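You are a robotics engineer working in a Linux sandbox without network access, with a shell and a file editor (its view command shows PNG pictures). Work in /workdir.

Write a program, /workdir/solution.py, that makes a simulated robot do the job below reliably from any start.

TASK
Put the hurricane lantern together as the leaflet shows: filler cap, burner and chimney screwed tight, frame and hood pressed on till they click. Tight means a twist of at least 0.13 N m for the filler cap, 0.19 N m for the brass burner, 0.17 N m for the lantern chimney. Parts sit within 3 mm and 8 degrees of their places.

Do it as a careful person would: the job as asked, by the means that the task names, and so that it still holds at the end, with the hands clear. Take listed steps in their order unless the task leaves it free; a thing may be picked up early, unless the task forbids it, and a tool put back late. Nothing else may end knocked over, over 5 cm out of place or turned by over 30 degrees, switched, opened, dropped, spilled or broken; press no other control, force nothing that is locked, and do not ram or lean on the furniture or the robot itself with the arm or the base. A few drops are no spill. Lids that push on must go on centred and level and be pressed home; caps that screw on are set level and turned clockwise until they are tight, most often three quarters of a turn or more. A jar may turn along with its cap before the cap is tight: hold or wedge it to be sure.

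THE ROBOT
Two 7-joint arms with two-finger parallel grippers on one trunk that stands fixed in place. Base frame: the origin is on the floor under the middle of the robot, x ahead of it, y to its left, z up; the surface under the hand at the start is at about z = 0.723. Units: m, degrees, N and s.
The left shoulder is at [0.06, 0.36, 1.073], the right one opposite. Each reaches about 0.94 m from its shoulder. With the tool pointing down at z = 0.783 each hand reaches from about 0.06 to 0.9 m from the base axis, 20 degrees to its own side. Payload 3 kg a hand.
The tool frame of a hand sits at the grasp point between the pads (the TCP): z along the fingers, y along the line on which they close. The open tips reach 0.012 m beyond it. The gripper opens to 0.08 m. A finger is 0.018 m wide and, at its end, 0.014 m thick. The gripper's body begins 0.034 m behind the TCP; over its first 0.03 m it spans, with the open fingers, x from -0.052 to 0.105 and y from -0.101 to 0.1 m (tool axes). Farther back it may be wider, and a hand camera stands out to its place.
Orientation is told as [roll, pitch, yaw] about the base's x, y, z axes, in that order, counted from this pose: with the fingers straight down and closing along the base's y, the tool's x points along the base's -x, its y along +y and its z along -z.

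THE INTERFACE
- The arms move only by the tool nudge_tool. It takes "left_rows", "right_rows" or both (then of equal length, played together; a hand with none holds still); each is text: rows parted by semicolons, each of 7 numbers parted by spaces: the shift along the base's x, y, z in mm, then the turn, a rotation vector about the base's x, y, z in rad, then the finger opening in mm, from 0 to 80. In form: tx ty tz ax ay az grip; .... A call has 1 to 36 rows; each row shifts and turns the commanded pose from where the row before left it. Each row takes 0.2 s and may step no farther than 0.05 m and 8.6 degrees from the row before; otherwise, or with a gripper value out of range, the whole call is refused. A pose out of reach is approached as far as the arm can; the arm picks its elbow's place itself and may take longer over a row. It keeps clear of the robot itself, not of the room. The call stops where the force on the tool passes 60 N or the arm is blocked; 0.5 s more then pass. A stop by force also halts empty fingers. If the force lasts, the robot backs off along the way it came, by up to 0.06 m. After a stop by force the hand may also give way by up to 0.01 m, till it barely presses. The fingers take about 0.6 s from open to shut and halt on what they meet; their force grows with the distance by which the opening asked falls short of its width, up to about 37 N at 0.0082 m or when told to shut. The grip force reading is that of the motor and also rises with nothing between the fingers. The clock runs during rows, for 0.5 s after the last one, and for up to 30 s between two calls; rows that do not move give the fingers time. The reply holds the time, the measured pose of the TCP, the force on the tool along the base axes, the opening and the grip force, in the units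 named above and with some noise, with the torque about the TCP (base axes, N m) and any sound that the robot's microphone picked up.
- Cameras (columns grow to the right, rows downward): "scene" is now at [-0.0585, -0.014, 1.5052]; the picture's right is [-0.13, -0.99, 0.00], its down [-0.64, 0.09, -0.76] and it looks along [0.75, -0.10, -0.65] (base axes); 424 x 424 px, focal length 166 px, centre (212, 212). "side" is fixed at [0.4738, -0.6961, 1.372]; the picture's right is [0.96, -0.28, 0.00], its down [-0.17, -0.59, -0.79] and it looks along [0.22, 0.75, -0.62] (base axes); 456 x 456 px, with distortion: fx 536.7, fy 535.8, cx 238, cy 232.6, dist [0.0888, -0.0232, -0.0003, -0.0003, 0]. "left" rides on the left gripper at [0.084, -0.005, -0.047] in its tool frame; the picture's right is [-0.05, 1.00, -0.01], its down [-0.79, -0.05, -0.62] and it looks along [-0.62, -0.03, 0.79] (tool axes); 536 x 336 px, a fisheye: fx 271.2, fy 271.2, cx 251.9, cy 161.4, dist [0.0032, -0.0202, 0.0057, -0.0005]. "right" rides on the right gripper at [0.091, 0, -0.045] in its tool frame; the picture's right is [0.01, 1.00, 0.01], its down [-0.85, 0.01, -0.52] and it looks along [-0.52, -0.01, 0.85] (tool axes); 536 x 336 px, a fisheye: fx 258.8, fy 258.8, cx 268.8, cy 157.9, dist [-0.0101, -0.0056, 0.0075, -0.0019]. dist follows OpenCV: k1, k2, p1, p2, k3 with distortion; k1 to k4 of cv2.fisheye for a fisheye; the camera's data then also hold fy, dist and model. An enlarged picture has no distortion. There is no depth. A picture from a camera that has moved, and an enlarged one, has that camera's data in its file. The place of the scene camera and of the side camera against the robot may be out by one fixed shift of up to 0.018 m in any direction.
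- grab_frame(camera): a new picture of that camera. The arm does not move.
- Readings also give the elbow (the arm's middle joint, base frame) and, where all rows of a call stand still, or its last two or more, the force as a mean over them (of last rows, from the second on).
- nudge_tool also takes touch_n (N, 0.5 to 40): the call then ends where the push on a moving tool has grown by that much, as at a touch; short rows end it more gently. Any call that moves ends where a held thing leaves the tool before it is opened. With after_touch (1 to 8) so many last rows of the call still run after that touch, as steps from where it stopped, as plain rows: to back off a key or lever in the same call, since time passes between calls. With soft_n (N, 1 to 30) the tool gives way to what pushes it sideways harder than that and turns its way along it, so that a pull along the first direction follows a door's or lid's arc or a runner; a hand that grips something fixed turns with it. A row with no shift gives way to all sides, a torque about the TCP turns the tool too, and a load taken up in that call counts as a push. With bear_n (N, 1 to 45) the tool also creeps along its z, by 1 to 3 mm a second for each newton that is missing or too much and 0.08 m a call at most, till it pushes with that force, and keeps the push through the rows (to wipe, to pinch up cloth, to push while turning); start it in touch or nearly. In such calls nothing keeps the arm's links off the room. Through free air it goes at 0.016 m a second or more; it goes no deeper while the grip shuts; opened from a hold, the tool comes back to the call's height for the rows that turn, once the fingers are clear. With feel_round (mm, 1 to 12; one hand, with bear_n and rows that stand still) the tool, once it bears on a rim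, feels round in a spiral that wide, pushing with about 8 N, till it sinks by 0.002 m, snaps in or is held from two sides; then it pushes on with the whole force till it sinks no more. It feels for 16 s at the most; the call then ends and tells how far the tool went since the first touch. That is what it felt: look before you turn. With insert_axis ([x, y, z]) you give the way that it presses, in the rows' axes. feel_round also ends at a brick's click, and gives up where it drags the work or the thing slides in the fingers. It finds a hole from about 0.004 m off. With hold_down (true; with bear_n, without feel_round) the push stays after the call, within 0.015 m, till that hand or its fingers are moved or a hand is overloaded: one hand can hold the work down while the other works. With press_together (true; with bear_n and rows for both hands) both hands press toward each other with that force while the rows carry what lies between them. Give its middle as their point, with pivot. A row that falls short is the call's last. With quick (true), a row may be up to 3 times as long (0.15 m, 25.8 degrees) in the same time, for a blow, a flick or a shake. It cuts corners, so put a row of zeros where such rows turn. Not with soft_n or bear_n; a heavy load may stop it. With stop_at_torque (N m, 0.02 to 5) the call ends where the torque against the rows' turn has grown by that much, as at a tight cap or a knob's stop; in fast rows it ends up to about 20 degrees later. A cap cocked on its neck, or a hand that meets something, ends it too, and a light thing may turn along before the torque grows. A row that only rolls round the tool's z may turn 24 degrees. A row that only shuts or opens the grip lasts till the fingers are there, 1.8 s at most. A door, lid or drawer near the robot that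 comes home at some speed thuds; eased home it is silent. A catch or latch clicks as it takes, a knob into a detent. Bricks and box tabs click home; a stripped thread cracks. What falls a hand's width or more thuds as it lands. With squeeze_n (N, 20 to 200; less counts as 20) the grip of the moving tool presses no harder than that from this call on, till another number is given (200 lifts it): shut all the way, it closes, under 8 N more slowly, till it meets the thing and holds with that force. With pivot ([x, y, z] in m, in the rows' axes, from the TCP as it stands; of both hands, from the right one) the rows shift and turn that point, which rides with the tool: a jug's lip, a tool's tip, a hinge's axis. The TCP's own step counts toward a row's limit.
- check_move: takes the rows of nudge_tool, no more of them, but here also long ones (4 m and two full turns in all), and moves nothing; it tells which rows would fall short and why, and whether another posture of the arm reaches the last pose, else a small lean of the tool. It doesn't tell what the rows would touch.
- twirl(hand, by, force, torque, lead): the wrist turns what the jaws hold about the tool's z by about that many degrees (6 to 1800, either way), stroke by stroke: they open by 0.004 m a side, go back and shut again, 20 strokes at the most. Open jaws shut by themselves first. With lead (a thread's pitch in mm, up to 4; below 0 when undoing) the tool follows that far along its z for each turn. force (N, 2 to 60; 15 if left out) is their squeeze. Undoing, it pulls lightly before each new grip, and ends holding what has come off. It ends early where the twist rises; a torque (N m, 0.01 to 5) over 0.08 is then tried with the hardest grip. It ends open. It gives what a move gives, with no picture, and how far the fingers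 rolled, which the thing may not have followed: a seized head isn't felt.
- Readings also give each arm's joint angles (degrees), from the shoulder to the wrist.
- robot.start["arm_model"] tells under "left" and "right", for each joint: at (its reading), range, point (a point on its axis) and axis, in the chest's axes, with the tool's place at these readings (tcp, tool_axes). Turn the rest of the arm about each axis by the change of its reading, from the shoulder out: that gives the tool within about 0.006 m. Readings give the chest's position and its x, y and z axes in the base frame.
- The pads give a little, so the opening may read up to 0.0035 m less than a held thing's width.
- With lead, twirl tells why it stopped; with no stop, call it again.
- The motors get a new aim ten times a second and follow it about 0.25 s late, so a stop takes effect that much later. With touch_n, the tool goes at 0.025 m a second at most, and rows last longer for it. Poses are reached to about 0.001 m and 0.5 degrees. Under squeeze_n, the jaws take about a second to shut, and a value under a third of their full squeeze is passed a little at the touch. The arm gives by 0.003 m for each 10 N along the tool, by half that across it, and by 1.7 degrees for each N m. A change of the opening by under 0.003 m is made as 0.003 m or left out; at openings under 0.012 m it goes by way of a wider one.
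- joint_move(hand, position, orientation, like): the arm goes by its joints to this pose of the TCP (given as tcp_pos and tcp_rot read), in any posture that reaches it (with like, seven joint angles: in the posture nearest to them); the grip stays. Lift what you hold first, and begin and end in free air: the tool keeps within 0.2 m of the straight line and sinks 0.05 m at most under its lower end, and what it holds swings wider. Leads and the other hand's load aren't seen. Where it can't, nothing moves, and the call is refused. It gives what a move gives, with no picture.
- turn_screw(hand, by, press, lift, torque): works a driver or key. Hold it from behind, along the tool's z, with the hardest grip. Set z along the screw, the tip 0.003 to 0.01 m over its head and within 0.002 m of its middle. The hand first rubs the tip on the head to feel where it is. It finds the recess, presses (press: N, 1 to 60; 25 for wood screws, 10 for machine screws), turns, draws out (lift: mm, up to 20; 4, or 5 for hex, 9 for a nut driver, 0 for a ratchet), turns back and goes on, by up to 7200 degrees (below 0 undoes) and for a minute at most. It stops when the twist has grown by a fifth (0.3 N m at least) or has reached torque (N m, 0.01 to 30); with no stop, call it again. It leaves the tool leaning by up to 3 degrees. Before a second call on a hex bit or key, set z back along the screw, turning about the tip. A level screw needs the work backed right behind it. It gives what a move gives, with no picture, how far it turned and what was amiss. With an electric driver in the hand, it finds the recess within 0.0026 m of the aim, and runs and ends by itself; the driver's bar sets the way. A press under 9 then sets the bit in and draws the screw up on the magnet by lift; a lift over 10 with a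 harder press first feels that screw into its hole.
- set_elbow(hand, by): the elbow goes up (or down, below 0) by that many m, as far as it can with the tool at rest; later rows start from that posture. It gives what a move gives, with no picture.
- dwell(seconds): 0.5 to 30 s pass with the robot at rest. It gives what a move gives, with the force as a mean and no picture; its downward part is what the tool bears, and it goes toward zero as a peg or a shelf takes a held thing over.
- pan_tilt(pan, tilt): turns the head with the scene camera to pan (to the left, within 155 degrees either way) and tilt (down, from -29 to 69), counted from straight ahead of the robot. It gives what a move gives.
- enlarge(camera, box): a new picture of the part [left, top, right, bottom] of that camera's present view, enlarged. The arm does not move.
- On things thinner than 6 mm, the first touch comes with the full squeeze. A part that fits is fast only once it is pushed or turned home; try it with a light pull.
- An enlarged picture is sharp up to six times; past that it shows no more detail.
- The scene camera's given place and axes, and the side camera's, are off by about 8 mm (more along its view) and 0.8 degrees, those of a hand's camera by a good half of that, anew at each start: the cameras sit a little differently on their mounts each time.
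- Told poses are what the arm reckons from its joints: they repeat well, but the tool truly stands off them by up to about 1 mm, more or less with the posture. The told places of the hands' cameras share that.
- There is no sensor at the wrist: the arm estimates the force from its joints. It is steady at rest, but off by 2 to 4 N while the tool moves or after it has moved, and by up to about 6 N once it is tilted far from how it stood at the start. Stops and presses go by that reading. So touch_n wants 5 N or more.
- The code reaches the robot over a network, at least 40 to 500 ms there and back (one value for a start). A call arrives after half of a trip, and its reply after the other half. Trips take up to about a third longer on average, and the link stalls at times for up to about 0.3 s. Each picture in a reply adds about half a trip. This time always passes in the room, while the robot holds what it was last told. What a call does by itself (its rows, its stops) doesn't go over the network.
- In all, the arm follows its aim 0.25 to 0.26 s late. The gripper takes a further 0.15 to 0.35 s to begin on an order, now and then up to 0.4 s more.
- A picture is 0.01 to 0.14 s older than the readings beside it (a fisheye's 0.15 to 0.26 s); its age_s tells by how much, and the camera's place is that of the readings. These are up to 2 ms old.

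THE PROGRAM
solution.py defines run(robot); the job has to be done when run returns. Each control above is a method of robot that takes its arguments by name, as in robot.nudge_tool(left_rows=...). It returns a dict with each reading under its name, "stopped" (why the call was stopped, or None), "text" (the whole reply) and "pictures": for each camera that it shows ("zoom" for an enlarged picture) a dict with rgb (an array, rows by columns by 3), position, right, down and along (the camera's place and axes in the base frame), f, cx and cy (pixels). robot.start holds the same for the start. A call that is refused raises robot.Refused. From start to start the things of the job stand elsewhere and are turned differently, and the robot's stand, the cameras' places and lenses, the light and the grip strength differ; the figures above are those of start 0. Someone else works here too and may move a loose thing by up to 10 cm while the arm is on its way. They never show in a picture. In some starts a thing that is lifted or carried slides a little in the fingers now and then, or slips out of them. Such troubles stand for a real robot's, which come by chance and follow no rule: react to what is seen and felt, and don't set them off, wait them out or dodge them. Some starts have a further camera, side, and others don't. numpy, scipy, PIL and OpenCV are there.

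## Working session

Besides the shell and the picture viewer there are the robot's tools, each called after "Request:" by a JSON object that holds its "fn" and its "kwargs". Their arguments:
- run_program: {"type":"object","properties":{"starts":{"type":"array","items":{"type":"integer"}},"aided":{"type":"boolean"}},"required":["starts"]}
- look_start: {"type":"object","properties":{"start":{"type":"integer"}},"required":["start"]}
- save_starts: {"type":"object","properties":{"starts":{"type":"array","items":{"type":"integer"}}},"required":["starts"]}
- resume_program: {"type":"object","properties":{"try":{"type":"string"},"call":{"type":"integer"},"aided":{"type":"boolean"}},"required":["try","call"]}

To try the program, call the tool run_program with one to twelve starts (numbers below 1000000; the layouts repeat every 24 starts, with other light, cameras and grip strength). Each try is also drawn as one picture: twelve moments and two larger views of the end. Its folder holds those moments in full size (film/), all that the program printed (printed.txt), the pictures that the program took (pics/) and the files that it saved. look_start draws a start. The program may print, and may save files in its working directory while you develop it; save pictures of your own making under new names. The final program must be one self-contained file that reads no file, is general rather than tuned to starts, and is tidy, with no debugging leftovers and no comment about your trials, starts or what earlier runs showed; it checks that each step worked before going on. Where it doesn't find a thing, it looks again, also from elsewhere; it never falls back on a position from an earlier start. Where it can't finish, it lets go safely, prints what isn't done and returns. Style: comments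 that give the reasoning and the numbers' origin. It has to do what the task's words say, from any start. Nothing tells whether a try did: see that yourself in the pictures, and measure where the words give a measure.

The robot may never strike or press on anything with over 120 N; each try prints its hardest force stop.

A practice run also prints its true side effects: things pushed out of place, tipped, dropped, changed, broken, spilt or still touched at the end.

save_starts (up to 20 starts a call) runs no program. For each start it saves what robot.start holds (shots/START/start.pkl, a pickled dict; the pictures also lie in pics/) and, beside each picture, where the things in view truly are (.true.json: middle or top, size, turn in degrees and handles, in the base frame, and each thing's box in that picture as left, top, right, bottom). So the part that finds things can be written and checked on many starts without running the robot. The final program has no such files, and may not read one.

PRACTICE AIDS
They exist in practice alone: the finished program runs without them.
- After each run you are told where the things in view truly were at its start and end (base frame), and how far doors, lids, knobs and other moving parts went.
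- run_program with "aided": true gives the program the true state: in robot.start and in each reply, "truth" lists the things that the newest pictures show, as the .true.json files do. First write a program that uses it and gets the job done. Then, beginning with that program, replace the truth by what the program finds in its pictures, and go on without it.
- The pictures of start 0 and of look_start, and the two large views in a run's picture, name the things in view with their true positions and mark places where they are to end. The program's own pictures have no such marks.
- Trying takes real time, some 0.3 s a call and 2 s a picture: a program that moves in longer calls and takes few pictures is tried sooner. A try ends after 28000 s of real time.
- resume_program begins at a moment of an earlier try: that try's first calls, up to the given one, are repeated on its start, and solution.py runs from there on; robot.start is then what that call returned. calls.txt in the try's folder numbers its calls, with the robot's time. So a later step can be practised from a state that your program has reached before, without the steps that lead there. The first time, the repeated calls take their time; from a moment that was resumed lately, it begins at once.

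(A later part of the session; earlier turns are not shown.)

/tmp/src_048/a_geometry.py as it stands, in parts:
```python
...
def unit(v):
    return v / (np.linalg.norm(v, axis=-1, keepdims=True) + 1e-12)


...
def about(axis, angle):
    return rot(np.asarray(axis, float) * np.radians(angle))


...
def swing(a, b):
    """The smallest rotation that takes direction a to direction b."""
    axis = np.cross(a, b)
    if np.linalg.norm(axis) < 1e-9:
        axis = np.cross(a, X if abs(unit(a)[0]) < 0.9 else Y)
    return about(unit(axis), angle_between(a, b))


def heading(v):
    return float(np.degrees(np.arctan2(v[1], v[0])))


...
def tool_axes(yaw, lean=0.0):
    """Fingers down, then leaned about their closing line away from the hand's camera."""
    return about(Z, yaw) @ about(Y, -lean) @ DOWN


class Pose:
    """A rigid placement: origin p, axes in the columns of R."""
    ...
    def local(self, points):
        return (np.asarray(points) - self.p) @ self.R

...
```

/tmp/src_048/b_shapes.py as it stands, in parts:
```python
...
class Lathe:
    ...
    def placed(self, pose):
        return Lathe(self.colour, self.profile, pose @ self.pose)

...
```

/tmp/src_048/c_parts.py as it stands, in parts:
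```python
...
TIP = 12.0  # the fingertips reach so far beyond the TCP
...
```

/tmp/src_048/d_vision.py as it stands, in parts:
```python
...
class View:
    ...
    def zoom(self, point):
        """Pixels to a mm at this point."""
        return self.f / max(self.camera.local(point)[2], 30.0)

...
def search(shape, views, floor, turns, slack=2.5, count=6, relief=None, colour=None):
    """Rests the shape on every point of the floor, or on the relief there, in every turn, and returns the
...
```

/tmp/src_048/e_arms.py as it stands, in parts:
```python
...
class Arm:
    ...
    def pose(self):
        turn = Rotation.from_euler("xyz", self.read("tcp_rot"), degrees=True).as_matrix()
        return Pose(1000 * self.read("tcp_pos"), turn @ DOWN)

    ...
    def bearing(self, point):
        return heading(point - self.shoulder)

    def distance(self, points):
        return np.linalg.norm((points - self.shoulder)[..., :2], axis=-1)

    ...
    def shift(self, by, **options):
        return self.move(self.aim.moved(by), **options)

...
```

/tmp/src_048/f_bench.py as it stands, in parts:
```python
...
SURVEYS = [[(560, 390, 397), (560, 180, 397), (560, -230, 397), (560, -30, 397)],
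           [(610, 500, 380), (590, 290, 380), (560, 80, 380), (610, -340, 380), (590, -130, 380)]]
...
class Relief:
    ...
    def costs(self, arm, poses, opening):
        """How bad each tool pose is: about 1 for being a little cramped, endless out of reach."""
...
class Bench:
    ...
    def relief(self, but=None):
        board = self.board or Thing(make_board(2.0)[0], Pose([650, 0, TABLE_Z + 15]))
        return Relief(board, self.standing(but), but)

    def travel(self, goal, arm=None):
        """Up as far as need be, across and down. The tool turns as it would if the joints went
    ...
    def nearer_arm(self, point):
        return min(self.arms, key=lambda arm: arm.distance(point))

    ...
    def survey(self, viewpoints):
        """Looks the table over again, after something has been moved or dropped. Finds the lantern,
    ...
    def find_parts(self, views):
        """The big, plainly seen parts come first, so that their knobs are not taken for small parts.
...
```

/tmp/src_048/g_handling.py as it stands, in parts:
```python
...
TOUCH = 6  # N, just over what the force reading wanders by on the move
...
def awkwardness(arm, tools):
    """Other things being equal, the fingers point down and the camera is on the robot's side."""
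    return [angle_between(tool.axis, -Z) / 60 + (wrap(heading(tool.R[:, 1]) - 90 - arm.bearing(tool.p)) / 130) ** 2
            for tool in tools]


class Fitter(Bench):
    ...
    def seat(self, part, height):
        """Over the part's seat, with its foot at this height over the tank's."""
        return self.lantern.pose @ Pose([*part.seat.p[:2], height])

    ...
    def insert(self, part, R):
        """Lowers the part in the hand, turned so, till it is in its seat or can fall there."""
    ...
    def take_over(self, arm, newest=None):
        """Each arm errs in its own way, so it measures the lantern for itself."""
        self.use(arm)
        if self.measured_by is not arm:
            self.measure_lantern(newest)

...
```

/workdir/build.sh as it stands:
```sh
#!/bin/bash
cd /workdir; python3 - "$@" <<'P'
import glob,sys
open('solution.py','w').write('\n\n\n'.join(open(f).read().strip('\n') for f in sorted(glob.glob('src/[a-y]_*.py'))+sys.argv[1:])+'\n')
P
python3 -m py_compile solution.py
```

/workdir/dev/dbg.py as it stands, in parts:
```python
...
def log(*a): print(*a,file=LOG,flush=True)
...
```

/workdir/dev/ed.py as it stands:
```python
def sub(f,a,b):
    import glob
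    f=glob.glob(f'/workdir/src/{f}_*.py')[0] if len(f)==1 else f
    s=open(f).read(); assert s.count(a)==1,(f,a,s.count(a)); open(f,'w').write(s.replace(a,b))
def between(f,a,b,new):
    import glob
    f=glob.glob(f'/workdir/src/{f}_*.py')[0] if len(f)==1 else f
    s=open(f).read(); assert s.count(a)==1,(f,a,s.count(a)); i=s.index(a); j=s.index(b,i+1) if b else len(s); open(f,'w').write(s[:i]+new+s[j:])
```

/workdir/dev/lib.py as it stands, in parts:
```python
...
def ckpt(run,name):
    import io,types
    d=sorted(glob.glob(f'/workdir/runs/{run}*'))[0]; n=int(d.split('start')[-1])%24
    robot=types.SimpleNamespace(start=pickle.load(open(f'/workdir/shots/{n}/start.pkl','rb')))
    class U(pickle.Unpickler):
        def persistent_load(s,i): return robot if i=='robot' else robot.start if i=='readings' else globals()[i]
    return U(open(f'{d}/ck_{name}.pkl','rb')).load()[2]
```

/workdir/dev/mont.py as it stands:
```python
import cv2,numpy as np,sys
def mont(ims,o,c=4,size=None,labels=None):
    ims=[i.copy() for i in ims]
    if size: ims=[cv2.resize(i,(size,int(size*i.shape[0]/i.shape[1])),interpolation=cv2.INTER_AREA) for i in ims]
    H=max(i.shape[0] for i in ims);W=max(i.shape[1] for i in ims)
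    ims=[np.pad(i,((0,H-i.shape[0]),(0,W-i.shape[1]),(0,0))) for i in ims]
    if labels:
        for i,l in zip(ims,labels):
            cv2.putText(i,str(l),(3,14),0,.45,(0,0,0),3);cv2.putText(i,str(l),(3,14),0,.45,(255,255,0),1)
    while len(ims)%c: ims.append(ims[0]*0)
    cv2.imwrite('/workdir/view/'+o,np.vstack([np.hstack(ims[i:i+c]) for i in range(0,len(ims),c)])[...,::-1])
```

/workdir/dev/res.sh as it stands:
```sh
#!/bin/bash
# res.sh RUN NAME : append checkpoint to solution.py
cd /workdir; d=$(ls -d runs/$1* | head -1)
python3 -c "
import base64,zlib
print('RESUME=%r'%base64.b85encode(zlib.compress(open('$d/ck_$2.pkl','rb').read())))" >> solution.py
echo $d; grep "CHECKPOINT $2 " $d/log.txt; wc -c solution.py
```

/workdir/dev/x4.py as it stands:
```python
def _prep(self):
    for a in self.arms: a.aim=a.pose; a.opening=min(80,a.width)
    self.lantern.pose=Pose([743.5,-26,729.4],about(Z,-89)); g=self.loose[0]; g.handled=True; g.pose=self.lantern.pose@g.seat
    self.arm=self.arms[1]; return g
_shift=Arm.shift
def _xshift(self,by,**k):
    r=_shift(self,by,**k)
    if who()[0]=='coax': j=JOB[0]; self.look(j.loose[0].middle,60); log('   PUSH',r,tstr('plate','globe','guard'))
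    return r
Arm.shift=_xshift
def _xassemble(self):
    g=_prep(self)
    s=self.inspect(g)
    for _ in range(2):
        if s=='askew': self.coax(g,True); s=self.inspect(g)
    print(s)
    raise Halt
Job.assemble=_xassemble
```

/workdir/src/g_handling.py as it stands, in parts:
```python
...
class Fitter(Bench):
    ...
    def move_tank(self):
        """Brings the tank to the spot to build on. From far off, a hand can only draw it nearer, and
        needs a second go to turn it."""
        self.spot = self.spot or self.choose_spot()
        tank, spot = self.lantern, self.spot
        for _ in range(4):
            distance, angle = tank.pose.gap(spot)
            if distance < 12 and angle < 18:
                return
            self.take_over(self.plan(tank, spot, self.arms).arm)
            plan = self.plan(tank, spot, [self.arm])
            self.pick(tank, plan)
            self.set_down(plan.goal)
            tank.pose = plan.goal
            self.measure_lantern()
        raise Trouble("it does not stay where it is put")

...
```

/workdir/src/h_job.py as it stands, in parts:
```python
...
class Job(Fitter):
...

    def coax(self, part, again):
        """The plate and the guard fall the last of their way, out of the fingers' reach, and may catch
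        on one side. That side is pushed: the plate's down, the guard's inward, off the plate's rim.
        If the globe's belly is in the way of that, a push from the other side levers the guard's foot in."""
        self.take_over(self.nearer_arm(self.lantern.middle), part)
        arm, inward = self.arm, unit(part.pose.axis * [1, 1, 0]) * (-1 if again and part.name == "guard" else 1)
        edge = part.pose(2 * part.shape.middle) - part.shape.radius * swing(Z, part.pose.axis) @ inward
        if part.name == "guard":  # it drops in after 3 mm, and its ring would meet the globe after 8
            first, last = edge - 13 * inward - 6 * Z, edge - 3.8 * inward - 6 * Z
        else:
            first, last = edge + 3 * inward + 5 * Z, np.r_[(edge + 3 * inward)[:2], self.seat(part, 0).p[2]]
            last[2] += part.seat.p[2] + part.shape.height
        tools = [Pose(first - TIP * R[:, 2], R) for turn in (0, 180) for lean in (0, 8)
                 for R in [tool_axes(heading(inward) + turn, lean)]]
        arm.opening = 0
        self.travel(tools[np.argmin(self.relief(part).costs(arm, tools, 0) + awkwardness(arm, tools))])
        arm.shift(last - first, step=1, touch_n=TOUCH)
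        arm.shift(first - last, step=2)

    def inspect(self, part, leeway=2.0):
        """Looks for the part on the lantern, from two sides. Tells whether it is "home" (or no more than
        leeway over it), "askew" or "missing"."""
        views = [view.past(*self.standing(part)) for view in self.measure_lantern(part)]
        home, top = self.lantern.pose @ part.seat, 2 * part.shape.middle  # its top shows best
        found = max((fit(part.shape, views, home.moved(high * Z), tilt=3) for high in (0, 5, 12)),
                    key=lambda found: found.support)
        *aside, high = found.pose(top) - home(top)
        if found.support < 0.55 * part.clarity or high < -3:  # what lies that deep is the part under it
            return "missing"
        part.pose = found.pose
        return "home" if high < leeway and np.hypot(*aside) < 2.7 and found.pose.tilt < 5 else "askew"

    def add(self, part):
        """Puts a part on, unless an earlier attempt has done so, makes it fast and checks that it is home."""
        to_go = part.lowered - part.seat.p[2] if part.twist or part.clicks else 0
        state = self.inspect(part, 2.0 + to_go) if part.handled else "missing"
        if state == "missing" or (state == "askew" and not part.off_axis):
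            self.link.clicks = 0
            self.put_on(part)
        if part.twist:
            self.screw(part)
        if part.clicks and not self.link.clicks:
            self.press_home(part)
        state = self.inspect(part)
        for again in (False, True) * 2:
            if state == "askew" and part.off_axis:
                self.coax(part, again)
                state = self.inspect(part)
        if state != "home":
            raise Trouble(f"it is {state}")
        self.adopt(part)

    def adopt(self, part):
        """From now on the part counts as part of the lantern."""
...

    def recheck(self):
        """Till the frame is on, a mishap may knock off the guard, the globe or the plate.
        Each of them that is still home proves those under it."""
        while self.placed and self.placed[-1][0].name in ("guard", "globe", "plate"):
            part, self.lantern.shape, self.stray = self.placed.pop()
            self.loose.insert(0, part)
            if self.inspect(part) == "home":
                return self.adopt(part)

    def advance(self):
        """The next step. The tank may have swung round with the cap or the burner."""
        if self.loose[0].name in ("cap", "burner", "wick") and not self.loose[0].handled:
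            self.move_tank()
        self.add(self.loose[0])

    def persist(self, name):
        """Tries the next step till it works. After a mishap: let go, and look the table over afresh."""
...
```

```bash
cd /workdir; d=$(ls -dt runs/* | head -1); echo $d; grep -v " fit " $d/log.txt | cut -c1-250; grep -n "def past" -A14 src/d_vision.py
```

```text
runs/052_start144
>> inspect guard (6s)
  #497 travel t1109/2.7  r [712.2 -30.3 964.8] [0. 0.1 1.3] F[-2.5 -0.3 2.1] Mz0.2 w80.0 
  #499 travel t1114/3.0  r [727.3 -53.3 964.7] [-0.2 0.2 51.1] F[-1.4 -2.2 1.6] Mz-0.02 w80.0 
<< inspect guard high askew off [ 2.  -4.2  3.5] tilt 5.6 T:tank [745, -32, 752] y-90 t0 z[729, 775] | T:guard [746, -34, 815] y-124 t6 z[785, 844]
  #501 travel t1120/4.9  r [725.2 14.9 886.1] [ 0. -0.2 114.5] F[-2.1 -2.3 0.7] Mz0.12 w0.0 
  #502 travel t1122/1.6  r [724.9 14.9 839.6] [ 0. -0.2 114.5] F[-2. -0.9 3. ] Mz0.1 w0.0 
  #503 coax t1126/10.4 {'touch_n': 6} r [728.9 7.7 840.3] [ 0. -0.2 114.5] F[-2.5 1.4 2.4] Mz0.22 w0.0 
   PUSH False T:plate [747, -36, 790] y71 t1 z[784, 795] | T:globe [748, -38, 824] y-124 t1 z[787, 860] | T:guard [748, -38, 815] y-125 t4 z[788, 843]
  #505 coax t1128/8.2  r [724.7 15.3 839.4] [ 0. -0.2 114.5] F[-1.3 -1.7 0.9] Mz0.2 w0.0 
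   PUSH False T:plate [747, -36, 789] y71 t0 z[785, 793] | T:globe [747, -36, 823] y-124 t0 z[788, 859] | T:guard [748, -37, 815] y-125 t5 z[786, 844]
>> inspect guard (48s)
  #507 travel t1134/4.2  r [714.4 -35.6 965.5] [0.1 0.1 0.8] F[-3.1 -1. 0.8] Mz0.29 w80.0 
  #509 travel t1139/2.8  r [728.9 -57.2 966.2] [ 0. 0.1 50.5] F[-2.7 0.7 1.8] Mz-0.09 w80.0 
<< inspect guard high askew off [ 2.2 -4.8  3.8] tilt 5.3 T:tank [746, -34, 752] y-90 t0 z[729, 775] | T:guard [748, -37, 815] y-125 t5 z[786, 844]
  #511 travel t1147/5.6  r [722.9 13.5 887. ] [ 0.2 -8.1 -64.7] F[-0.9 -1.6 2.8] Mz0.23 w0.0 
  #512 travel t1149/1.5  r [723.3 13.9 840.2] [ 0.2 -8.1 -64.7] F[-1.1 -0.9 2.9] Mz-0.04 w0.0 
  #513 coax t1152/6.4 {'touch_n': 6} r [727.1 5.6 839.7] [ 0.2 -8.1 -64.7] F[-3. -1. 2.5] Mz0.22 w0.0 
   PUSH False T:plate [748, -37, 790] y71 t3 z[783, 797] | T:globe [748, -39, 824] y-124 t3 z[787, 862] | T:guard [749, -39, 816] y-125 t2 z[790, 842]
  #515 coax t1155/7.4  r [723.1 13.6 840.1] [ 0.2 -8.1 -64.7] F[-0.2 -3.7 1.4] Mz0.37 w0.0 
   PUSH False T:plate [747, -36, 789] y71 t0 z[785, 793] | T:globe [747, -37, 823] y-124 t0 z[788, 859] | T:guard [748, -37, 815] y-125 t6 z[785, 844]
>> inspect guard (85s)
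  #517 travel t1160/3.9  r [714.3 -37.6 965.5] [0.1 0. 0.7] F[-1.2 0. 0.8] Mz0.01 w80.0 
  #519 travel t1165/2.5  r [729.7 -60.1 965.6] [ 0. 0. 50.5] F[-2.6 -1.1 0.7] Mz0.22 w80.0 
<< inspect guard high askew off [ 2.2 -4.5  3.5] tilt 5.7 T:tank [747, -35, 752] y-90 t0 z[729, 775] | T:guard [748, -37, 815] y-125 t6 z[785, 844]
END 98s {'nudge_tool': 65, 'enlarge': 15}
77:    def past(self, *blockers):
78-        """The same view, with more things in its way."""
79-        view = copy.copy(self)
80-        view.blockers = [*self.blockers, *blockers]
81-        return view
82-
83-    def erase(self, thing, faces=True):
84-        """Wipes out a thing that has been found, or its edges alone, so that it is not taken for another."""
85-        mask = np.zeros(self.rgb.shape[:2], np.uint8)
86-        if faces:
87-            for body in thing.shape.bodies:
88-                outline = cv2.convexHull(np.int32(self.project(thing.pose(body.surface(4.0)))))
89-                cv2.fillConvexPoly(mask, outline, 1)
90-        else:
91-            edges = Shape(thing.shape.bodies).edges(thing.pose.local(self.camera.p), 0.7)[0]
```

```bash
cd /workdir && python3 - <<'P'
import cv2,numpy as np,glob
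d='runs/049_start144/pics/'
fs=[d+'538_zoom.png',d+'548_zoom.png']+sorted(glob.glob('runs/051_start144/pics/*zoom.png'))[-8:-7]
cv2.imwrite('view/g144.png',np.hstack([cv2.resize(cv2.imread(f),(560,560)) for f in fs]))
P
```

```text
(no output)
```

View /workdir/view/g144.png

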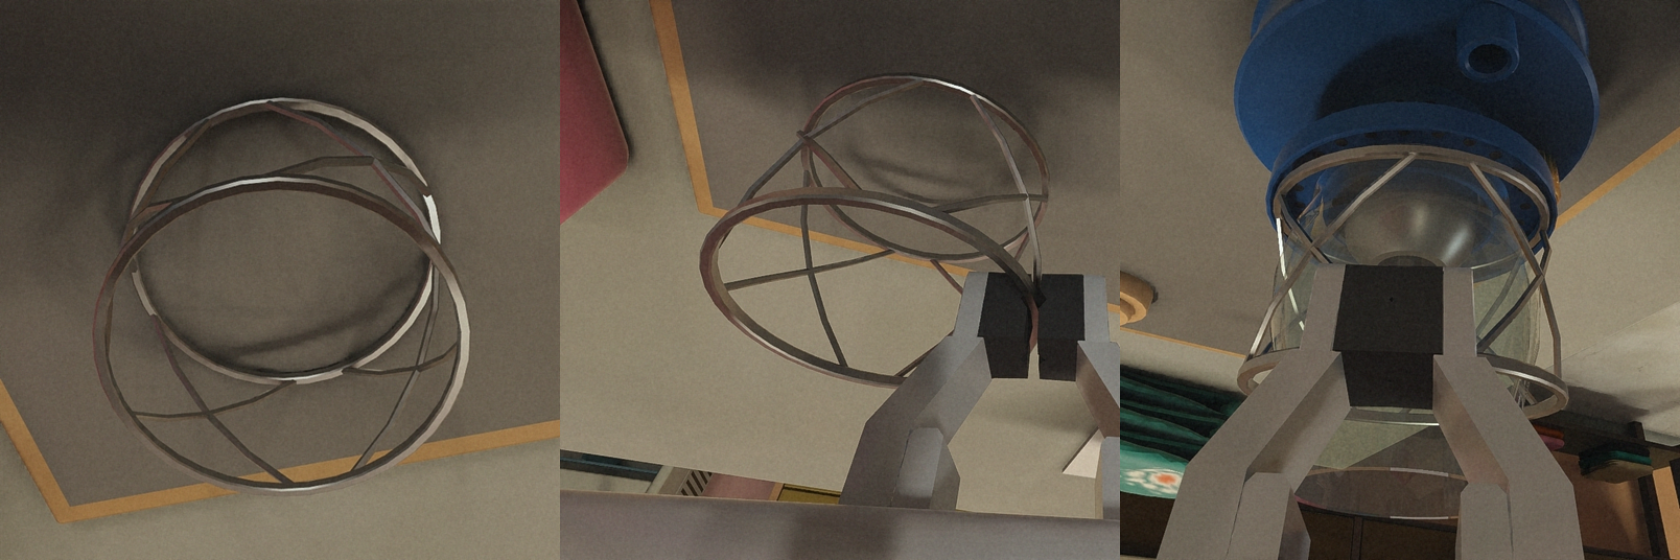

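```bash
cd /workdir && cat > dev/e_.py <<'P'
from ed import *
between('h','    def coax(self, part, again):','        arm.opening = 0\n        self.travel(tools','''    def coax(self, part):
        """The plate and the guard fall the last of their way, out of the fingers' reach, and may catch
        on one side. That side is pushed: the plate's down, the guard's inward, off the plate's rim.
        The guard is pushed near its foot, since above the globe's belly a push only wedges it."""
        self.take_over(self.nearer_arm(self.lantern.middle), part)
        arm, inward = self.arm, unit(part.pose.axis * [1, 1, 0])
        edge = part.pose(min(part.shape.height, 9) * Z) - part.shape.radius * swing(Z, part.pose.axis) @ inward
        if part.name == "guard":  # the fingers meet it after 4 mm, and it drops in after 3 more
            first, last, leans = edge - 12.5 * inward - 3 * Z, edge - 3.5 * inward - 3 * Z, (20, 30)
        else:
            first, last, leans = edge + 3 * inward + 5 * Z, edge + 3 * inward, (0, 8, -8)
            last[2] = self.seat(part, part.seat.p[2] + part.shape.height).p[2]
        tools = [Pose(first - TIP * R[:, 2], R) for turn in (0, 180) for lean in leans
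                 for R in [tool_axes(heading(inward), lean) @ about(Z, turn)]]
''')
sub('h','''        for again in (False, True) * 2:
            if state == "askew" and part.off_axis:
                self.coax(part, again)''','''        for _ in range(4):
            if state == "askew" and part.off_axis:
                self.coax(part)''')
P
cd dev && python3 e_.py && cd .. && sed -i 's/self.coax(g,True);/self.coax(g);/' dev/x4.py && ./build.sh dev/dbg.py dev/x4.py && dev/res.sh 050_start144 guard; grep -n "def tool_axes" -A6 src/a_geometry.py; grep -n "^class Thing" -A40 src/*.py | cut -d- -f3-
```

```text
runs/050_start144
CHECKPOINT guard call 496
133456 solution.py
65:def tool_axes(yaw, lean=0.0):
66-    """Fingers down, then leaned about their closing line away from the hand's camera."""
67-    return about(Z, yaw) @ about(Y, -lean) @ DOWN
68-
69-
70-class Pose:
71-    """A rigid placement: origin p, axes in the columns of R."""
src/b_shapes.py:158:class Thing:
    """A shape at a pose; the pose is None while it is not known."""

    def __init__(self, shape, pose=None):
        self.shape, self.pose = shape, pose

    @property
    def middle(self):
        return self.pose(self.shape.middle)

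    @property
    def cloud(self):
        return self.pose(self.shape.cloud)

    @property
    def propped(self):
        """Neither standing nor lying, it must have its top end against something."""
        return 30 < self.pose.tilt < 68

    def hides(self, points, eye):
        return ~self.shape.unhidden(self.pose.local(points), self.pose.local(eye))
```

Request:
{"fn": "resume_program", "kwargs": {"try": "049_start144", "call": 502, "aided": true}}

```text
start 144: the program ran to its end; ended at 1143 s after 14 calls; force stops 0; side effects: none; picture: runs/053_start144/film.png
truly, at the start (base frame, m): lantern tank middle [0.787, -0.013, 0.752], turned 20.0 degrees; wick holder middle [0.911, 0.139, 0.755], turned -23.0 degrees; burner cone middle [0.774, 0.088, 0.753], turned -47.0 degrees; globe plate middle [0.838, 0.209, 0.745], turned 110.0 degrees; glass globe middle [0.828, -0.172, 0.765], turned -132.0 degrees; wire guard middle [0.811, -0.286, 0.752], turned -138.0 degrees; filler cap middle [0.613, 0.128, 0.73], turned -158.0 degrees; brass burner middle [0.699, 0.157, 0.744], turned 106.0 degrees; lantern frame middle [0.657, -0.251, 0.748], turned -167.0 degrees; lantern chimney middle [0.668, -0.115, 0.745], turned -79.0 degrees; lantern hood middle [0.538, -0.065, 0.737], turned 80.0 degrees; grey felt board middle [0.77, -0.047, 0.745], turned -95.0 degrees; teal pile middle [0.806, 0.44, 0.773], turned -94.0 degrees; yellow baby t-shirt middle [0.747, -0.502, 0.759], its own corners (two of the hem, then the upper outer ends) [[0.712, -0.519, 0.733], [0.701, -0.454, 0.728], [0.71, -0.439, 0.728], [0.808, -0.556, 0.728]], the middle of its top edge [0.738, -0.465, 0.76], 21% lying open; folded baby t-shirt middle [0.812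, 0.438, 0.753], turned -93.0 degrees; pink washing basket middle [0.741, -0.496, 0.752], turned -94.0 degrees
truly, at the end (base frame, m): lantern tank middle [0.745, -0.032, 0.752], turned -90.0 degrees; wick holder middle [0.746, -0.032, 0.781], turned -67.0 degrees; burner cone middle [0.745, -0.032, 0.785], turned -56.0 degrees; globe plate middle [0.745, -0.033, 0.789], turned 71.0 degrees; glass globe middle [0.745, -0.032, 0.823], turned -124.0 degrees; wire guard middle [0.745, -0.032, 0.811], turned -123.0 degrees; filler cap middle [0.705, -0.032, 0.768], turned -147.0 degrees; brass burner middle [0.745, -0.032, 0.776], turned -87.0 degrees; lantern frame middle [0.658, -0.25, 0.748], turned -167.0 degrees; lantern chimney middle [0.668, -0.114, 0.745], turned -79.0 degrees; lantern hood middle [0.538, -0.065, 0.737], turned 80.0 degrees; grey felt board middle [0.77, -0.047, 0.745], turned -95.0 degrees; lantern leaflet middle [1.046, 0.047, 0.85], turned -90.0 degrees; teal pile middle [0.806, 0.44, 0.773], turned -94.0 degrees; folded baby t-shirt middle [0.812, 0.438, 0.753], turned -93.0 degrees
home
calls 510 50s
```

```bash
cd /workdir; d=$(ls -dt runs/* | head -1); echo $d; grep -v " fit " $d/log.txt | cut -c1-250
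```

```text
runs/053_start144
>> inspect guard (5s)
  #497 travel t1110/2.1  r [712.3 -30.4 964.8] [0. 0.1 1. ] F[-2.7 -0.4 1.2] Mz0.13 w80.0 
  #499 travel t1114/2.4  r [727.6 -53. 965. ] [-0.1 0.1 51.1] F[-1.1 -2.2 2. ] Mz-0.05 w80.0 
<< inspect guard high askew off [ 2.  -4.2  3.5] tilt 5.6 T:tank [745, -32, 752] y-90 t0 z[729, 775] | T:guard [746, -34, 815] y-124 t6 z[785, 844]
  #501 travel t1124/6.5  r [769.5 -86.2 886.5] [ 0.1 29.9 -65.1] F[ 0. -0.7 -1.1] Mz0.01 w0.0 
  #502 travel t1126/3.5  r [769.9 -86.3 810.9] [ 0.1 29.9 -65.1] F[-0.3 -1.2 0.9] Mz0.08 w0.0 
  #503 coax t1129/8.6 {'touch_n': 6} r [766.3 -78.3 810.8] [ 0.1 29.9 -65.1] F[ 0.5 -3.2 -1.2] Mz0.04 w0.0 
   PUSH False T:plate [745, -33, 789] y71 t0 z[785, 793] | T:globe [745, -32, 823] y-124 t0 z[788, 859] | T:guard [745, -32, 811] y-123 t0 z[787, 835]
  #505 coax t1132/1.5  r [770.3 -86.9 811. ] [ 0.1 29.9 -65.1] F[ 0.6 -2.1 0.3] Mz-0.06 w0.0 
   PUSH False T:plate [745, -33, 789] y71 t0 z[785, 793] | T:globe [745, -32, 823] y-124 t0 z[788, 859] | T:guard [745, -32, 811] y-123 t0 z[787, 835]
>> inspect guard (38s)
  #507 travel t1138/3.5  r [714.7 -36.2 965. ] [0.2 0.1 0.6] F[-1.1 0.6 2. ] Mz-0.05 w80.0 
  #509 travel t1142/3.1  r [729.3 -57.9 964.6] [-0.1 0. 50.8] F[-1. -0.9 2.1] Mz0.18 w80.0 
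<< inspect guard high home off [-0.  -0.6 -0.2] tilt 0.1 T:tank [745, -32, 752] y-90 t0 z[729, 775] | T:guard [745, -32, 811] y-123 t0 z[787, 835]
END 50s {'nudge_tool': 31, 'enlarge': 7}
```

```bash
cd /workdir; cat dev/lib.py | head -40; head -12 dev/t23.py; cp dev/x4.py dev/x5.py; cat >> dev/x5.py <<'P'
def _xassemble(self):
    g=_prep(self)
    s=self.inspect(g); self.recheck(); print([p.name for p in self.loose])
    raise Halt
Job.assemble=_xassemble
P
./build.sh dev/dbg.py dev/x5.py && dev/res.sh 050_start144 guard
```

```text
import glob,sys,pickle,time
sys.path.insert(0,'/workdir/dev')
for _f in sorted(glob.glob('/workdir/src/[a-y]_*.py')): exec(compile(open(_f).read(),_f,'exec'))
from mont import mont
np.set_printoptions(precision=2,suppress=True,linewidth=170)
def overlay(view,shape,pose,col=(255,0,0),im=None,k=1,sp=None):
    if im is None: im=cv2.resize((255*(view.rgb/255)**.75).astype('uint8'),None,fx=k,fy=k,interpolation=cv2.INTER_CUBIC)
    P,_=shape.edges(pose.local(view.camera.p),sp or max(.8,shape.extent/25)); W=pose(P); W=W[view.shows(W)]
    for u,v in (view.project(W)+.5)*k-.5: cv2.circle(im,(int(round(u*8)),int(round(v*8))),6,col,-1,cv2.LINE_AA,3)
    return im
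def load(run):
    out=[]
    with open(sorted(glob.glob(f'/workdir/runs/{run}*'))[0]+'/shots.pkl','rb') as f:
        while True:
            try: out.append(pickle.load(f))
            except EOFError: return out
def mkview(s,mount=None):
    if mount is None: mount=Mount(); mount.error=s['mount'].copy()
    v=View(dict(s,rgb=cv2.imdecode(s['png'],1)),mount,[Box(Pose(p,R),a,b) for p,R,a,b in s['boxes']]); v.s=s; return v
def ckpt(run,name):
    import io,types
    d=sorted(glob.glob(f'/workdir/runs/{run}*'))[0]; n=int(d.split('start')[-1])%24
    robot=types.SimpleNamespace(start=pickle.load(open(f'/workdir/shots/{n}/start.pkl','rb')))
    class U(pickle.Unpickler):
        def persistent_load(s,i): return robot if i=='robot' else robot.start if i=='readings' else globals()[i]
    return U(open(f'{d}/ck_{name}.pkl','rb')).load()[2]
from lib import *
for run in ['044_start123','038_start99','044_start125','040_start104','040_start101','038_start88','036_start92']:
  j=ckpt(run,'guard'); g,f=j.loose[:2]; z=j.board.pose.p[2]-6.5; y=g.pose.p[1]; o=[]
  for x in (970,999,1020):
    g.pose=Pose([x,y,z]); p=j.plan_rake(g,f,j.arms); o+=['%s %.0f slant %.0f hand %.0f back %.0f'%(p.arm.name[0],p.cost,p.goal.tilt,180-(p.goal@p.grasp).tilt,j.behind_board(g))]
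  g.pose=g.pose.moved(-(j.behind_board(g)-7)*X)
  print(run,o,j.gettable(g))
runs/050_start144
CHECKPOINT guard call 496
133610 solution.py
```

Request:
{"fn": "resume_program", "kwargs": {"try": "049_start144", "call": 502, "aided": true}}

```text
start 144: the program ran to its end; ended at 1135 s after 12 calls; force stops 0; side effects: none; picture: runs/054_start144/film.png
truly, at the start (base frame, m): lantern tank middle [0.787, -0.013, 0.752], turned 20.0 degrees; wick holder middle [0.911, 0.139, 0.755], turned -23.0 degrees; burner cone middle [0.774, 0.088, 0.753], turned -47.0 degrees; globe plate middle [0.838, 0.209, 0.745], turned 110.0 degrees; glass globe middle [0.828, -0.172, 0.765], turned -132.0 degrees; wire guard middle [0.811, -0.286, 0.752], turned -138.0 degrees; filler cap middle [0.613, 0.128, 0.73], turned -158.0 degrees; brass burner middle [0.699, 0.157, 0.744], turned 106.0 degrees; lantern frame middle [0.657, -0.251, 0.748], turned -167.0 degrees; lantern chimney middle [0.668, -0.115, 0.745], turned -79.0 degrees; lantern hood middle [0.538, -0.065, 0.737], turned 80.0 degrees; grey felt board middle [0.77, -0.047, 0.745], turned -95.0 degrees; teal pile middle [0.806, 0.44, 0.773], turned -94.0 degrees; yellow baby t-shirt middle [0.747, -0.502, 0.759], its own corners (two of the hem, then the upper outer ends) [[0.712, -0.519, 0.733], [0.701, -0.454, 0.728], [0.71, -0.439, 0.728], [0.808, -0.556, 0.728]], the middle of its top edge [0.738, -0.465, 0.76], 21% lying open; folded baby t-shirt middle [0.812, 0.438, 0.753], turned -93.0 degrees; pink washing basket middle [0.741, -0.496, 0.752], turned -94.0 degrees
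truly, at the end (base frame, m): lantern tank middle [0.745, -0.032, 0.752], turned -90.0 degrees; wick holder middle [0.746, -0.032, 0.781], turned -67.0 degrees; burner cone middle [0.746, -0.033, 0.785], turned -56.0 degrees; globe plate middle [0.746, -0.033, 0.789], turned 71.0 degrees; glass globe middle [0.746, -0.034, 0.823], turned -124.0 degrees; wire guard middle [0.746, -0.034, 0.815], turned -124.0 degrees; filler cap middle [0.705, -0.032, 0.768], turned -147.0 degrees; lantern frame middle [0.658, -0.25, 0.748], turned -167.0 degrees; lantern chimney middle [0.668, -0.114, 0.745], turned -79.0 degrees; lantern hood middle [0.538, -0.065, 0.737], turned 80.0 degrees; grey felt board middle [0.77, -0.047, 0.745], turned -95.0 degrees; lantern leaflet middle [1.046, 0.047, 0.85], turned -90.0 degrees; teal pile middle [0.806, 0.44, 0.773], turned -94.0 degrees; folded baby t-shirt middle [0.812, 0.438, 0.753], turned -93.0 degrees
['globe', 'guard', 'frame', 'chimney', 'hood']
calls 508 40s
```

```bash
cd /workdir; d=$(ls -dt runs/* | head -1); echo $d; grep -v " travel " $d/log.txt | cut -c1-200; grep -n "def unhidden" -A22 src/b_shapes.py; grep -n "def hides" -A16 src/b_shapes.py | head -40
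```

```text
runs/054_start144
>> inspect guard (5s)
 fit measure_lantern ? [746.3 -31.8 727.2] d [ 2.8 -5.8 -2.2] tilt 0.0  sup 0.59 
 fit measure_lantern tank [745.4 -30.8 729.5] d [-1.   1.1  2.3] tilt 0.0 yaw -89.5 sup 0.55 err[0.4 1.2 0.5] t0
 fit inspect guard [747.4 -35.  791.1] d [ 2.  -4.2  3.5] tilt 5.6  sup 0.68 err[0.4 1.  2.4] t6
 fit inspect guard [747.4 -35.  791.1] d [ 2.  -4.2 -1.5] tilt 5.6  sup 0.68 err[0.4 1.  2.4] t6
 fit inspect guard [747.4 -35.  791.1] d [ 2.  -4.2 -8.5] tilt 5.6  sup 0.68 err[0.4 1.  2.4] t6
<< inspect guard high askew off [ 2.  -4.2  3.5] tilt 5.6 T:tank [745, -32, 752] y-90 t0 z[729, 775] | T:guard [746, -34, 815] y-124 t6 z[785, 844]
>> inspect globe (18s)
 fit measure_lantern ? [745.7 -31.7 728.5] d [ 0.3 -0.9 -1. ] tilt 0.0  sup 0.62 
 fit measure_lantern tank [745.3 -30.8 729.7] d [-0.4  0.9  1.2] tilt 0.0 yaw -89.6 sup 0.53 err[0.3 1.2 0.7] t0
 fit inspect globe [745.7 -32.1 783.9] d [ 0.5 -1.2 -3.9] tilt 1.9  sup 0.30 err[ 0.8  1.4 -5. ] t0
 fit inspect globe [749.  -28.8 785. ] d [ 3.7  2.1 -7.9] tilt 2.5  sup 0.22 err[ 2.1  3.9 -4.3] t0
 fit inspect globe [745.6 -28.8 796.9] d [ 0.4  2.  -2.9] tilt 2.0  sup 0.19 err[0.7 4.6 7.9] t0
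<< inspect globe high missing off [-8.1  1.6 -0.2] tilt 0.0 T:tank [745, -32, 752] y-90 t0 z[729, 775] | T:globe [746, -34, 823] y-124 t0 z[788, 859]
>> inspect plate (29s)
 fit measure_lantern ? [745.  -31.  729.9] d [-0.3 -0.1  0.2] tilt 0.0  sup 0.64 
 fit measure_lantern tank [745.2 -30.7 729.6] d [ 0.3  0.2 -0.3] tilt 0.0 yaw -89.7 sup 0.50 err[0.2 1.3 0.6] t0
 fit inspect plate [745.3 -33.  785. ] d [ 0.1 -2.2 -0. ] tilt 1.4  sup 0.36 err[-0.6  0.1 -0.9] t0
 fit inspect plate [745.2 -32.9 785.2] d [-0.  -2.1 -4.8] tilt 1.1  sup 0.36 err[-0.7  0.2 -0.5] t0
 fit inspect plate [747.4 -31.5 788.4] d [ 2.2 -0.7 -8.7] tilt 3.8  sup 0.27 err[1.6 1.3 0.6] t0
<< inspect plate high home off [ 0.1 -2.2 -0. ] tilt 1.4 T:tank [745, -32, 752] y-90 t0 z[729, 775] | T:plate [746, -33, 789] y71 t0 z[785, 793]
END 40s {'nudge_tool': 17, 'enlarge': 9}
144:    def unhidden(self, points, eye):
145-        seen = np.ones(len(points), bool)
146-        for body in self.bodies:
147-            if body.colour != "clear":
148-                seen[seen] = ~body.hides(points[seen], eye)
149-        return seen
150-
151-    def edges(self, eye, spacing):
152-        edges = [body.edges(eye, spacing) for body in self.bodies if body not in self.riders]
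153-        points, tangents = map(np.vstack, zip(*edges))
154-        seen = self.unhidden(points, eye)
155-        return points[seen], tangents[seen]
156-
157-
158-class Thing:
159-    """A shape at a pose; the pose is None while it is not known."""
160-
161-    def __init__(self, shape, pose=None):
162-        self.shape, self.pose = shape, pose
163-
164-    @property
165-    def middle(self):
166-        return self.pose(self.shape.middle)
56:    def hides(self, points, eye):
57-        """Which points have this body between them and the eye (rays against cones)."""
58-        p = self.pose.local(points)
59-        d = unit(self.pose.local(eye) - p)
60-        px, py, pz, dx, dy, dz = (v[:, None] for v in (*p.T, *d.T))
61-        k, w = self.nr ** 2, self.offset - self.nz * pz
62-        a = k * (dx * dx + dy * dy) - (self.nz * dz) ** 2 + 1e-12
63-        b = k * (px * dx + py * dy) + w * self.nz * dz
64-        root = np.sqrt(np.maximum(b * b - a * (k * (px * px + py * py) - w * w), 0))
65-        hidden = np.zeros(len(p), bool)
66-        for t in ((-b - root) / a, (-b + root) / a):
67-            r, z = np.hypot(px + t * dx, py + t * dy) - self.r[:-1], pz + t * dz - self.z[:-1]
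68-            along = (r * self.dr + z * self.dz) / self.length ** 2
69-            on_face = (np.abs(r * self.nr + z * self.nz) < 0.01) & (along >= 0) & (along <= 1)
70-            hidden |= (on_face & (t > 0.5)).any(1)
71-        return hidden
72-
--
177:    def hides(self, points, eye):
178-        return ~self.shape.unhidden(self.pose.local(points), self.pose.local(eye))
```

```bash
cd /workdir && cat > dev/e_.py <<'P'
from ed import *
between('h','    def recheck(self):','    def advance(self):','''    def recheck(self):
        """Till the frame is on, a mishap may knock off the guard, the globe or the plate. A part that is
        on the lantern vouches for those under it, which are hard to make out through it."""
        state = self.inspect(self.loose[0]) if self.loose[0].handled else "missing"
        while state == "missing" and self.placed and self.placed[-1][0].name in ("guard", "globe", "plate"):
            part, self.lantern.shape, self.stray = self.placed.pop()
            self.loose.insert(0, part)
            state = self.inspect(part)
            if state == "home":
                self.adopt(part)

''')
sub('h','edge - 3.5 * inward - 3 * Z, (20, 30)','edge - 3.5 * inward - 3 * Z, (30, 20, 10, 4)')
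P
cd dev && python3 e_.py && cat > t26.py <<'P'
from lib import *
for run in ['050_start144','044_start121','044_start118','040_start109','037_start75']:
  j=ckpt(run,'guard'); g=j.loose[0]; arm=j.nearer_arm(j.lantern.middle); o=[]
  for h in range(0,360,30):
    inward=about(Z,h+arm.bearing(j.lantern.middle))@X
    g.pose=Pose((j.lantern.pose@g.seat).p+3.2*Z-2.5*inward,swing(Z,Z+.09*inward))
    edge=g.pose(9*Z)-g.shape.radius*swing(Z,g.pose.axis)@inward; first=edge-12.5*inward-3*Z
    ws=[(t,l) for t in (0,180) for l in (30,20,10,4)]
    tools=[Pose(first-TIP*R[:,2],R) for t,l in ws for R in [tool_axes(heading(inward),l)@about(Z,t)]]
    c=j.relief(g).costs(arm,tools,0)+awkwardness(arm,tools); k=c.argmin()
    o.append('%d:%d/%d=%.0f'%(h,*ws[k],c[k]))
  print(run,'%.0f'%arm.distance(j.lantern.middle),' '.join(o))
P
python3 t26.py; cd ..; python3 - <<'P'
import glob,re,collections,numpy as np
S=collections.defaultdict(list)
for f in sorted(glob.glob('runs/0[345]*/log.txt')):
    if f<'runs/035': continue
    sup=[]
    for l in open(f):
        if l.startswith(' fit inspect'): sup.append(float(re.search(r'sup ([\d.]+)',l)[1]))
        elif l.startswith('<< inspect'):
            w=l.split(); T=re.findall(r'T:\w+ \[(-?\d+), (-?\d+), (-?\d+)\]',l)
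            if len(T)==2 and sup:
                T=np.array(T,float); on=np.hypot(*(T[0]-T[1])[:2])<10
                if w[2] in('plate','globe','guard','frame'): S[w[2],w[4],bool(on)].append((max(sup[-3:]),f[5:-8]))
for k,v in sorted(S.items()): print(k,len(v),min(v),max(v))
P
```

```text
050_start144 753 0:0/30=1 30:0/30=2 60:0/30=3 90:180/30=2 120:180/4=8 150:0/30=inf 180:0/30=inf 210:0/30=inf 240:180/4=10 270:180/30=3 300:0/30=2 330:0/30=2
044_start121 771 0:0/30=1 30:0/30=2 60:0/30=2 90:180/30=4 120:0/30=inf 150:0/30=inf 180:0/30=inf 210:0/30=inf 240:0/30=inf 270:180/20=3 300:0/30=2 330:0/30=2
044_start118 649 0:0/20=2 30:0/30=2 60:180/30=2 90:180/30=2 120:180/30=2 150:180/20=2 180:180/20=3 210:180/20=3 240:180/30=2 270:180/30=3 300:0/30=2 330:0/30=2
040_start109 729 0:0/30=2 30:0/30=2 60:0/30=2 90:180/30=3 120:180/10=6 150:180/4=9 180:180/4=10 210:180/4=9 240:180/10=3 270:180/30=3 300:0/30=2 330:0/30=2
037_start75 730 0:0/30=2 30:0/30=2 60:0/30=2 90:180/30=3 120:180/10=6 150:180/4=8 180:180/4=10 210:180/4=7 240:180/10=4 270:180/30=3 300:0/30=2 330:0/30=2
('frame', 'askew', True) 5 (0.54, '038_start88') (0.63, '038_start88')
('frame', 'home', True) 51 (0.57, '037_start80') (0.67, '044_start121')
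('frame', 'missing', False) 17 (0.06, '036_start78') (0.11, '035_start44')
('globe', 'home', True) 81 (0.25, '035_start37') (0.47, '037_start75')
('globe', 'missing', False) 13 (0.08, '035_start34') (0.13, '035_start34')
('globe', 'missing', True) 1 (0.3, '054_start144') (0.3, '054_start144')
('guard', 'askew', True) 31 (0.28, '035_start37') (0.74, '037_start75')
('guard', 'home', True) 78 (0.48, '037_start91') (0.74, '038_start73')
('guard', 'missing', False) 12 (0.12, '037_start84') (0.27, '035_start34')
('plate', 'home', True) 73 (0.36, '054_start144') (0.62, '036_start83')
('plate', 'missing', False) 19 (0.11, '035_start37') (0.15, '035_start32')
```

```bash
cd /workdir && cat > dev/e_.py <<'P'
from ed import *
between('h','    def coax(self, part):','    def inspect(self','''    def coax(self, part):
        """The plate and the guard fall the last of their way, out of the fingers' reach, and may catch
        on one side. That side is pushed: the plate's down, the guard's inward, off the plate's rim.
        A push above the globe's belly may wedge the guard, so the hand leans in to its foot if it can."""
        self.take_over(self.nearer_arm(self.lantern.middle), part)
        arm, axis, inward = self.arm, part.pose.axis, unit(part.pose.axis * [1, 1, 0])
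        edge = part.pose(2 * part.shape.middle) - part.shape.radius * swing(Z, axis) @ inward
        if part.name == "guard":  # the fingers meet it after 4 mm, and it drops in after 3 more
            way = 9 * inward
            stances = [(edge - 12.5 * inward - (41 if lean > 0 else 6) * axis, lean) for lean in (30, 20, 10, 0, -8)]
        else:
            way = (self.seat(part, part.seat.p[2] + part.shape.height).p[2] - edge[2] - 5) * Z
            stances = [(edge + 3 * inward + 5 * Z, lean) for lean in (0, 8, -8)]
        tools = [Pose(tip - TIP * R[:, 2], R) for tip, lean in stances for turn in (0, 180)
                 for R in [tool_axes(heading(inward), lean) @ about(Z, turn)]]
        costs = self.relief(part).costs(arm, tools, 0) + awkwardness(arm, tools) + np.arange(len(tools)) // 2 * 2
        arm.opening = 0
        self.travel(tools[costs.argmin()])
        arm.shift(way, step=1, touch_n=TOUCH)
        arm.shift(-way, step=2)

''')
sub('h','''        costs = self.relief(part).costs(arm, tools, 0) + awkwardness(arm, tools) + np.arange(len(tools)) // 2 * 2
''','''        ranks = np.arange(len(tools)) // 2
        costs = self.relief(part).costs(arm, tools, 0) + awkwardness(arm, tools) + 2 * ranks
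''')
P
cd dev && python3 e_.py && cat > t26.py <<'P'
from lib import *
class Got(Exception): pass
for run in ['050_start144','044_start121','044_start118','040_start109']:
 for name in ('guard','plate'):
  j=ckpt(run,name); g=j.loose[0]; arm=j.arm=j.nearer_arm(j.lantern.middle); o=[]
  j.take_over=lambda *a:None
  def tr(t): raise Got(t)
  j.travel=tr
  for h in range(0,360,30):
    inward=about(Z,h+arm.bearing(j.lantern.middle))@X
    g.pose=Pose((j.lantern.pose@g.seat).p+3.2*Z-2.5*inward,swing(Z,Z+.09*inward))
    try: j.coax(g)
    except Got as e: t=e.args[0]
    o.append('%d:%.0f/h%.0f=%.0f'%(h,np.degrees(np.arcsin(t.axis@inward)),g.pose.local(t(TIP*Z))[2],j.relief(g).costs(arm,[t],0)[0]))
  print(run,name,'%.0f'%arm.distance(j.lantern.middle),' '.join(o))
P
python3 t26.py; cd ..; cp dev/x4.py dev/x5.py; cat >> dev/x5.py <<'P'
def _xassemble(self):
    g=_prep(self)
    views=self.survey(SURVEYS[0]); self.recheck(); self.find_parts(views); print([p.name for p in self.loose])
    self.persist('guard'); self.persist('frame'); print([p.name for p in self.loose])
    raise Halt
Job.assemble=_xassemble
P
./build.sh dev/dbg.py dev/x5.py && dev/res.sh 050_start144 guard; awk 'length>120' src/*.py
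```

```text
050_start144 guard 753 0:30/h4=1 30:30/h4=1 60:30/h4=1 90:30/h4=1 120:0/h39=1 150:0/h39=3 180:-8/h39=3 210:0/h39=4 240:0/h39=2 270:30/h4=1 300:30/h4=1 330:30/h4=1
050_start144 plate 753 0:0/h14=0 30:0/h14=0 60:0/h14=0 90:0/h14=0 120:0/h14=0 150:0/h14=1 180:0/h14=1 210:0/h14=1 240:0/h14=0 270:0/h14=0 300:0/h14=0 330:0/h14=0
044_start121 guard 771 0:30/h4=1 30:30/h4=1 60:30/h4=1 90:30/h4=3 120:0/h39=3 150:-8/h39=3 180:-8/h39=4 210:-8/h39=4 240:0/h39=4 270:30/h4=2 300:30/h4=1 330:30/h4=1
044_start121 plate 771 0:0/h14=0 30:0/h14=0 60:0/h14=0 90:0/h14=0 120:0/h14=1 150:-8/h14=0 180:-8/h14=0 210:-8/h14=0 240:0/h14=1 270:0/h14=0 300:0/h14=0 330:0/h14=0
044_start118 guard 649 0:30/h4=2 30:30/h4=1 60:30/h4=1 90:30/h4=1 120:30/h4=1 150:20/h4=2 180:20/h4=2 210:20/h4=2 240:30/h4=1 270:30/h4=2 300:30/h4=1 330:30/h4=1
044_start118 plate 649 0:0/h14=0 30:0/h14=0 60:0/h14=0 90:0/h14=0 120:0/h14=0 150:0/h14=0 180:0/h14=0 210:0/h14=0 240:0/h14=0 270:0/h14=0 300:0/h14=0 330:0/h14=0
040_start109 guard 729 0:30/h7=1 30:30/h7=1 60:30/h7=1 90:30/h7=2 120:0/h42=2 150:0/h42=1 180:0/h42=1 210:0/h42=1 240:0/h42=1 270:30/h7=2 300:30/h7=1 330:30/h7=1
040_start109 plate 730 0:0/h14=0 30:0/h14=0 60:0/h14=0 90:0/h14=0 120:0/h14=0 150:0/h14=0 180:0/h14=0 210:0/h14=0 240:0/h14=0 270:0/h14=0 300:0/h14=0 330:0/h14=0
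runs/050_start144
CHECKPOINT guard call 496
134028 solution.py
```

Request:
{"fn": "resume_program", "kwargs": {"try": "049_start144", "call": 502, "aided": true}}

```text
start 144: the program ran to its end; ended at 1355 s after 94 calls; force stops 0; side effects: none; picture: runs/055_start144/film.png
truly, at the start (base frame, m): lantern tank middle [0.787, -0.013, 0.752], turned 20.0 degrees; wick holder middle [0.911, 0.139, 0.755], turned -23.0 degrees; burner cone middle [0.774, 0.088, 0.753], turned -47.0 degrees; globe plate middle [0.838, 0.209, 0.745], turned 110.0 degrees; glass globe middle [0.828, -0.172, 0.765], turned -132.0 degrees; wire guard middle [0.811, -0.286, 0.752], turned -138.0 degrees; filler cap middle [0.613, 0.128, 0.73], turned -158.0 degrees; brass burner middle [0.699, 0.157, 0.744], turned 106.0 degrees; lantern frame middle [0.657, -0.251, 0.748], turned -167.0 degrees; lantern chimney middle [0.668, -0.115, 0.745], turned -79.0 degrees; lantern hood middle [0.538, -0.065, 0.737], turned 80.0 degrees; grey felt board middle [0.77, -0.047, 0.745], turned -95.0 degrees; teal pile middle [0.806, 0.44, 0.773], turned -94.0 degrees; yellow baby t-shirt middle [0.747, -0.502, 0.759], its own corners (two of the hem, then the upper outer ends) [[0.712, -0.519, 0.733], [0.701, -0.454, 0.728], [0.71, -0.439, 0.728], [0.808, -0.556, 0.728]], the middle of its top edge [0.738, -0.465, 0.76], 21% lying open; folded baby t-shirt middle [0.812, 0.438, 0.753], turned -93.0 degrees; pink washing basket middle [0.741, -0.496, 0.752], turned -94.0 degrees
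truly, at the end (base frame, m): lantern tank middle [0.746, -0.032, 0.752], turned -90.0 degrees; wick holder middle [0.746, -0.032, 0.781], turned -67.0 degrees; burner cone middle [0.746, -0.032, 0.785], turned -56.0 degrees; globe plate middle [0.746, -0.033, 0.789], turned 72.0 degrees; glass globe middle [0.746, -0.032, 0.823], turned -124.0 degrees; wire guard middle [0.746, -0.032, 0.811], turned -123.0 degrees; filler cap middle [0.705, -0.032, 0.768], turned -147.0 degrees; brass burner middle [0.746, -0.032, 0.776], turned -87.0 degrees; lantern frame middle [0.746, -0.032, 0.818], turned 90.0 degrees; lantern chimney middle [0.668, -0.114, 0.745], turned -79.0 degrees; lantern hood middle [0.538, -0.065, 0.737], turned 80.0 degrees; grey felt board middle [0.77, -0.047, 0.745], turned -95.0 degrees; lantern leaflet middle [1.046, 0.047, 0.85], turned -90.0 degrees; teal pile middle [0.806, 0.44, 0.773], turned -94.0 degrees; folded baby t-shirt middle [0.812, 0.438, 0.753], turned -93.0 degrees
['guard', 'frame', 'chimney', 'hood']
['chimney', 'hood']
calls 590 378s
```

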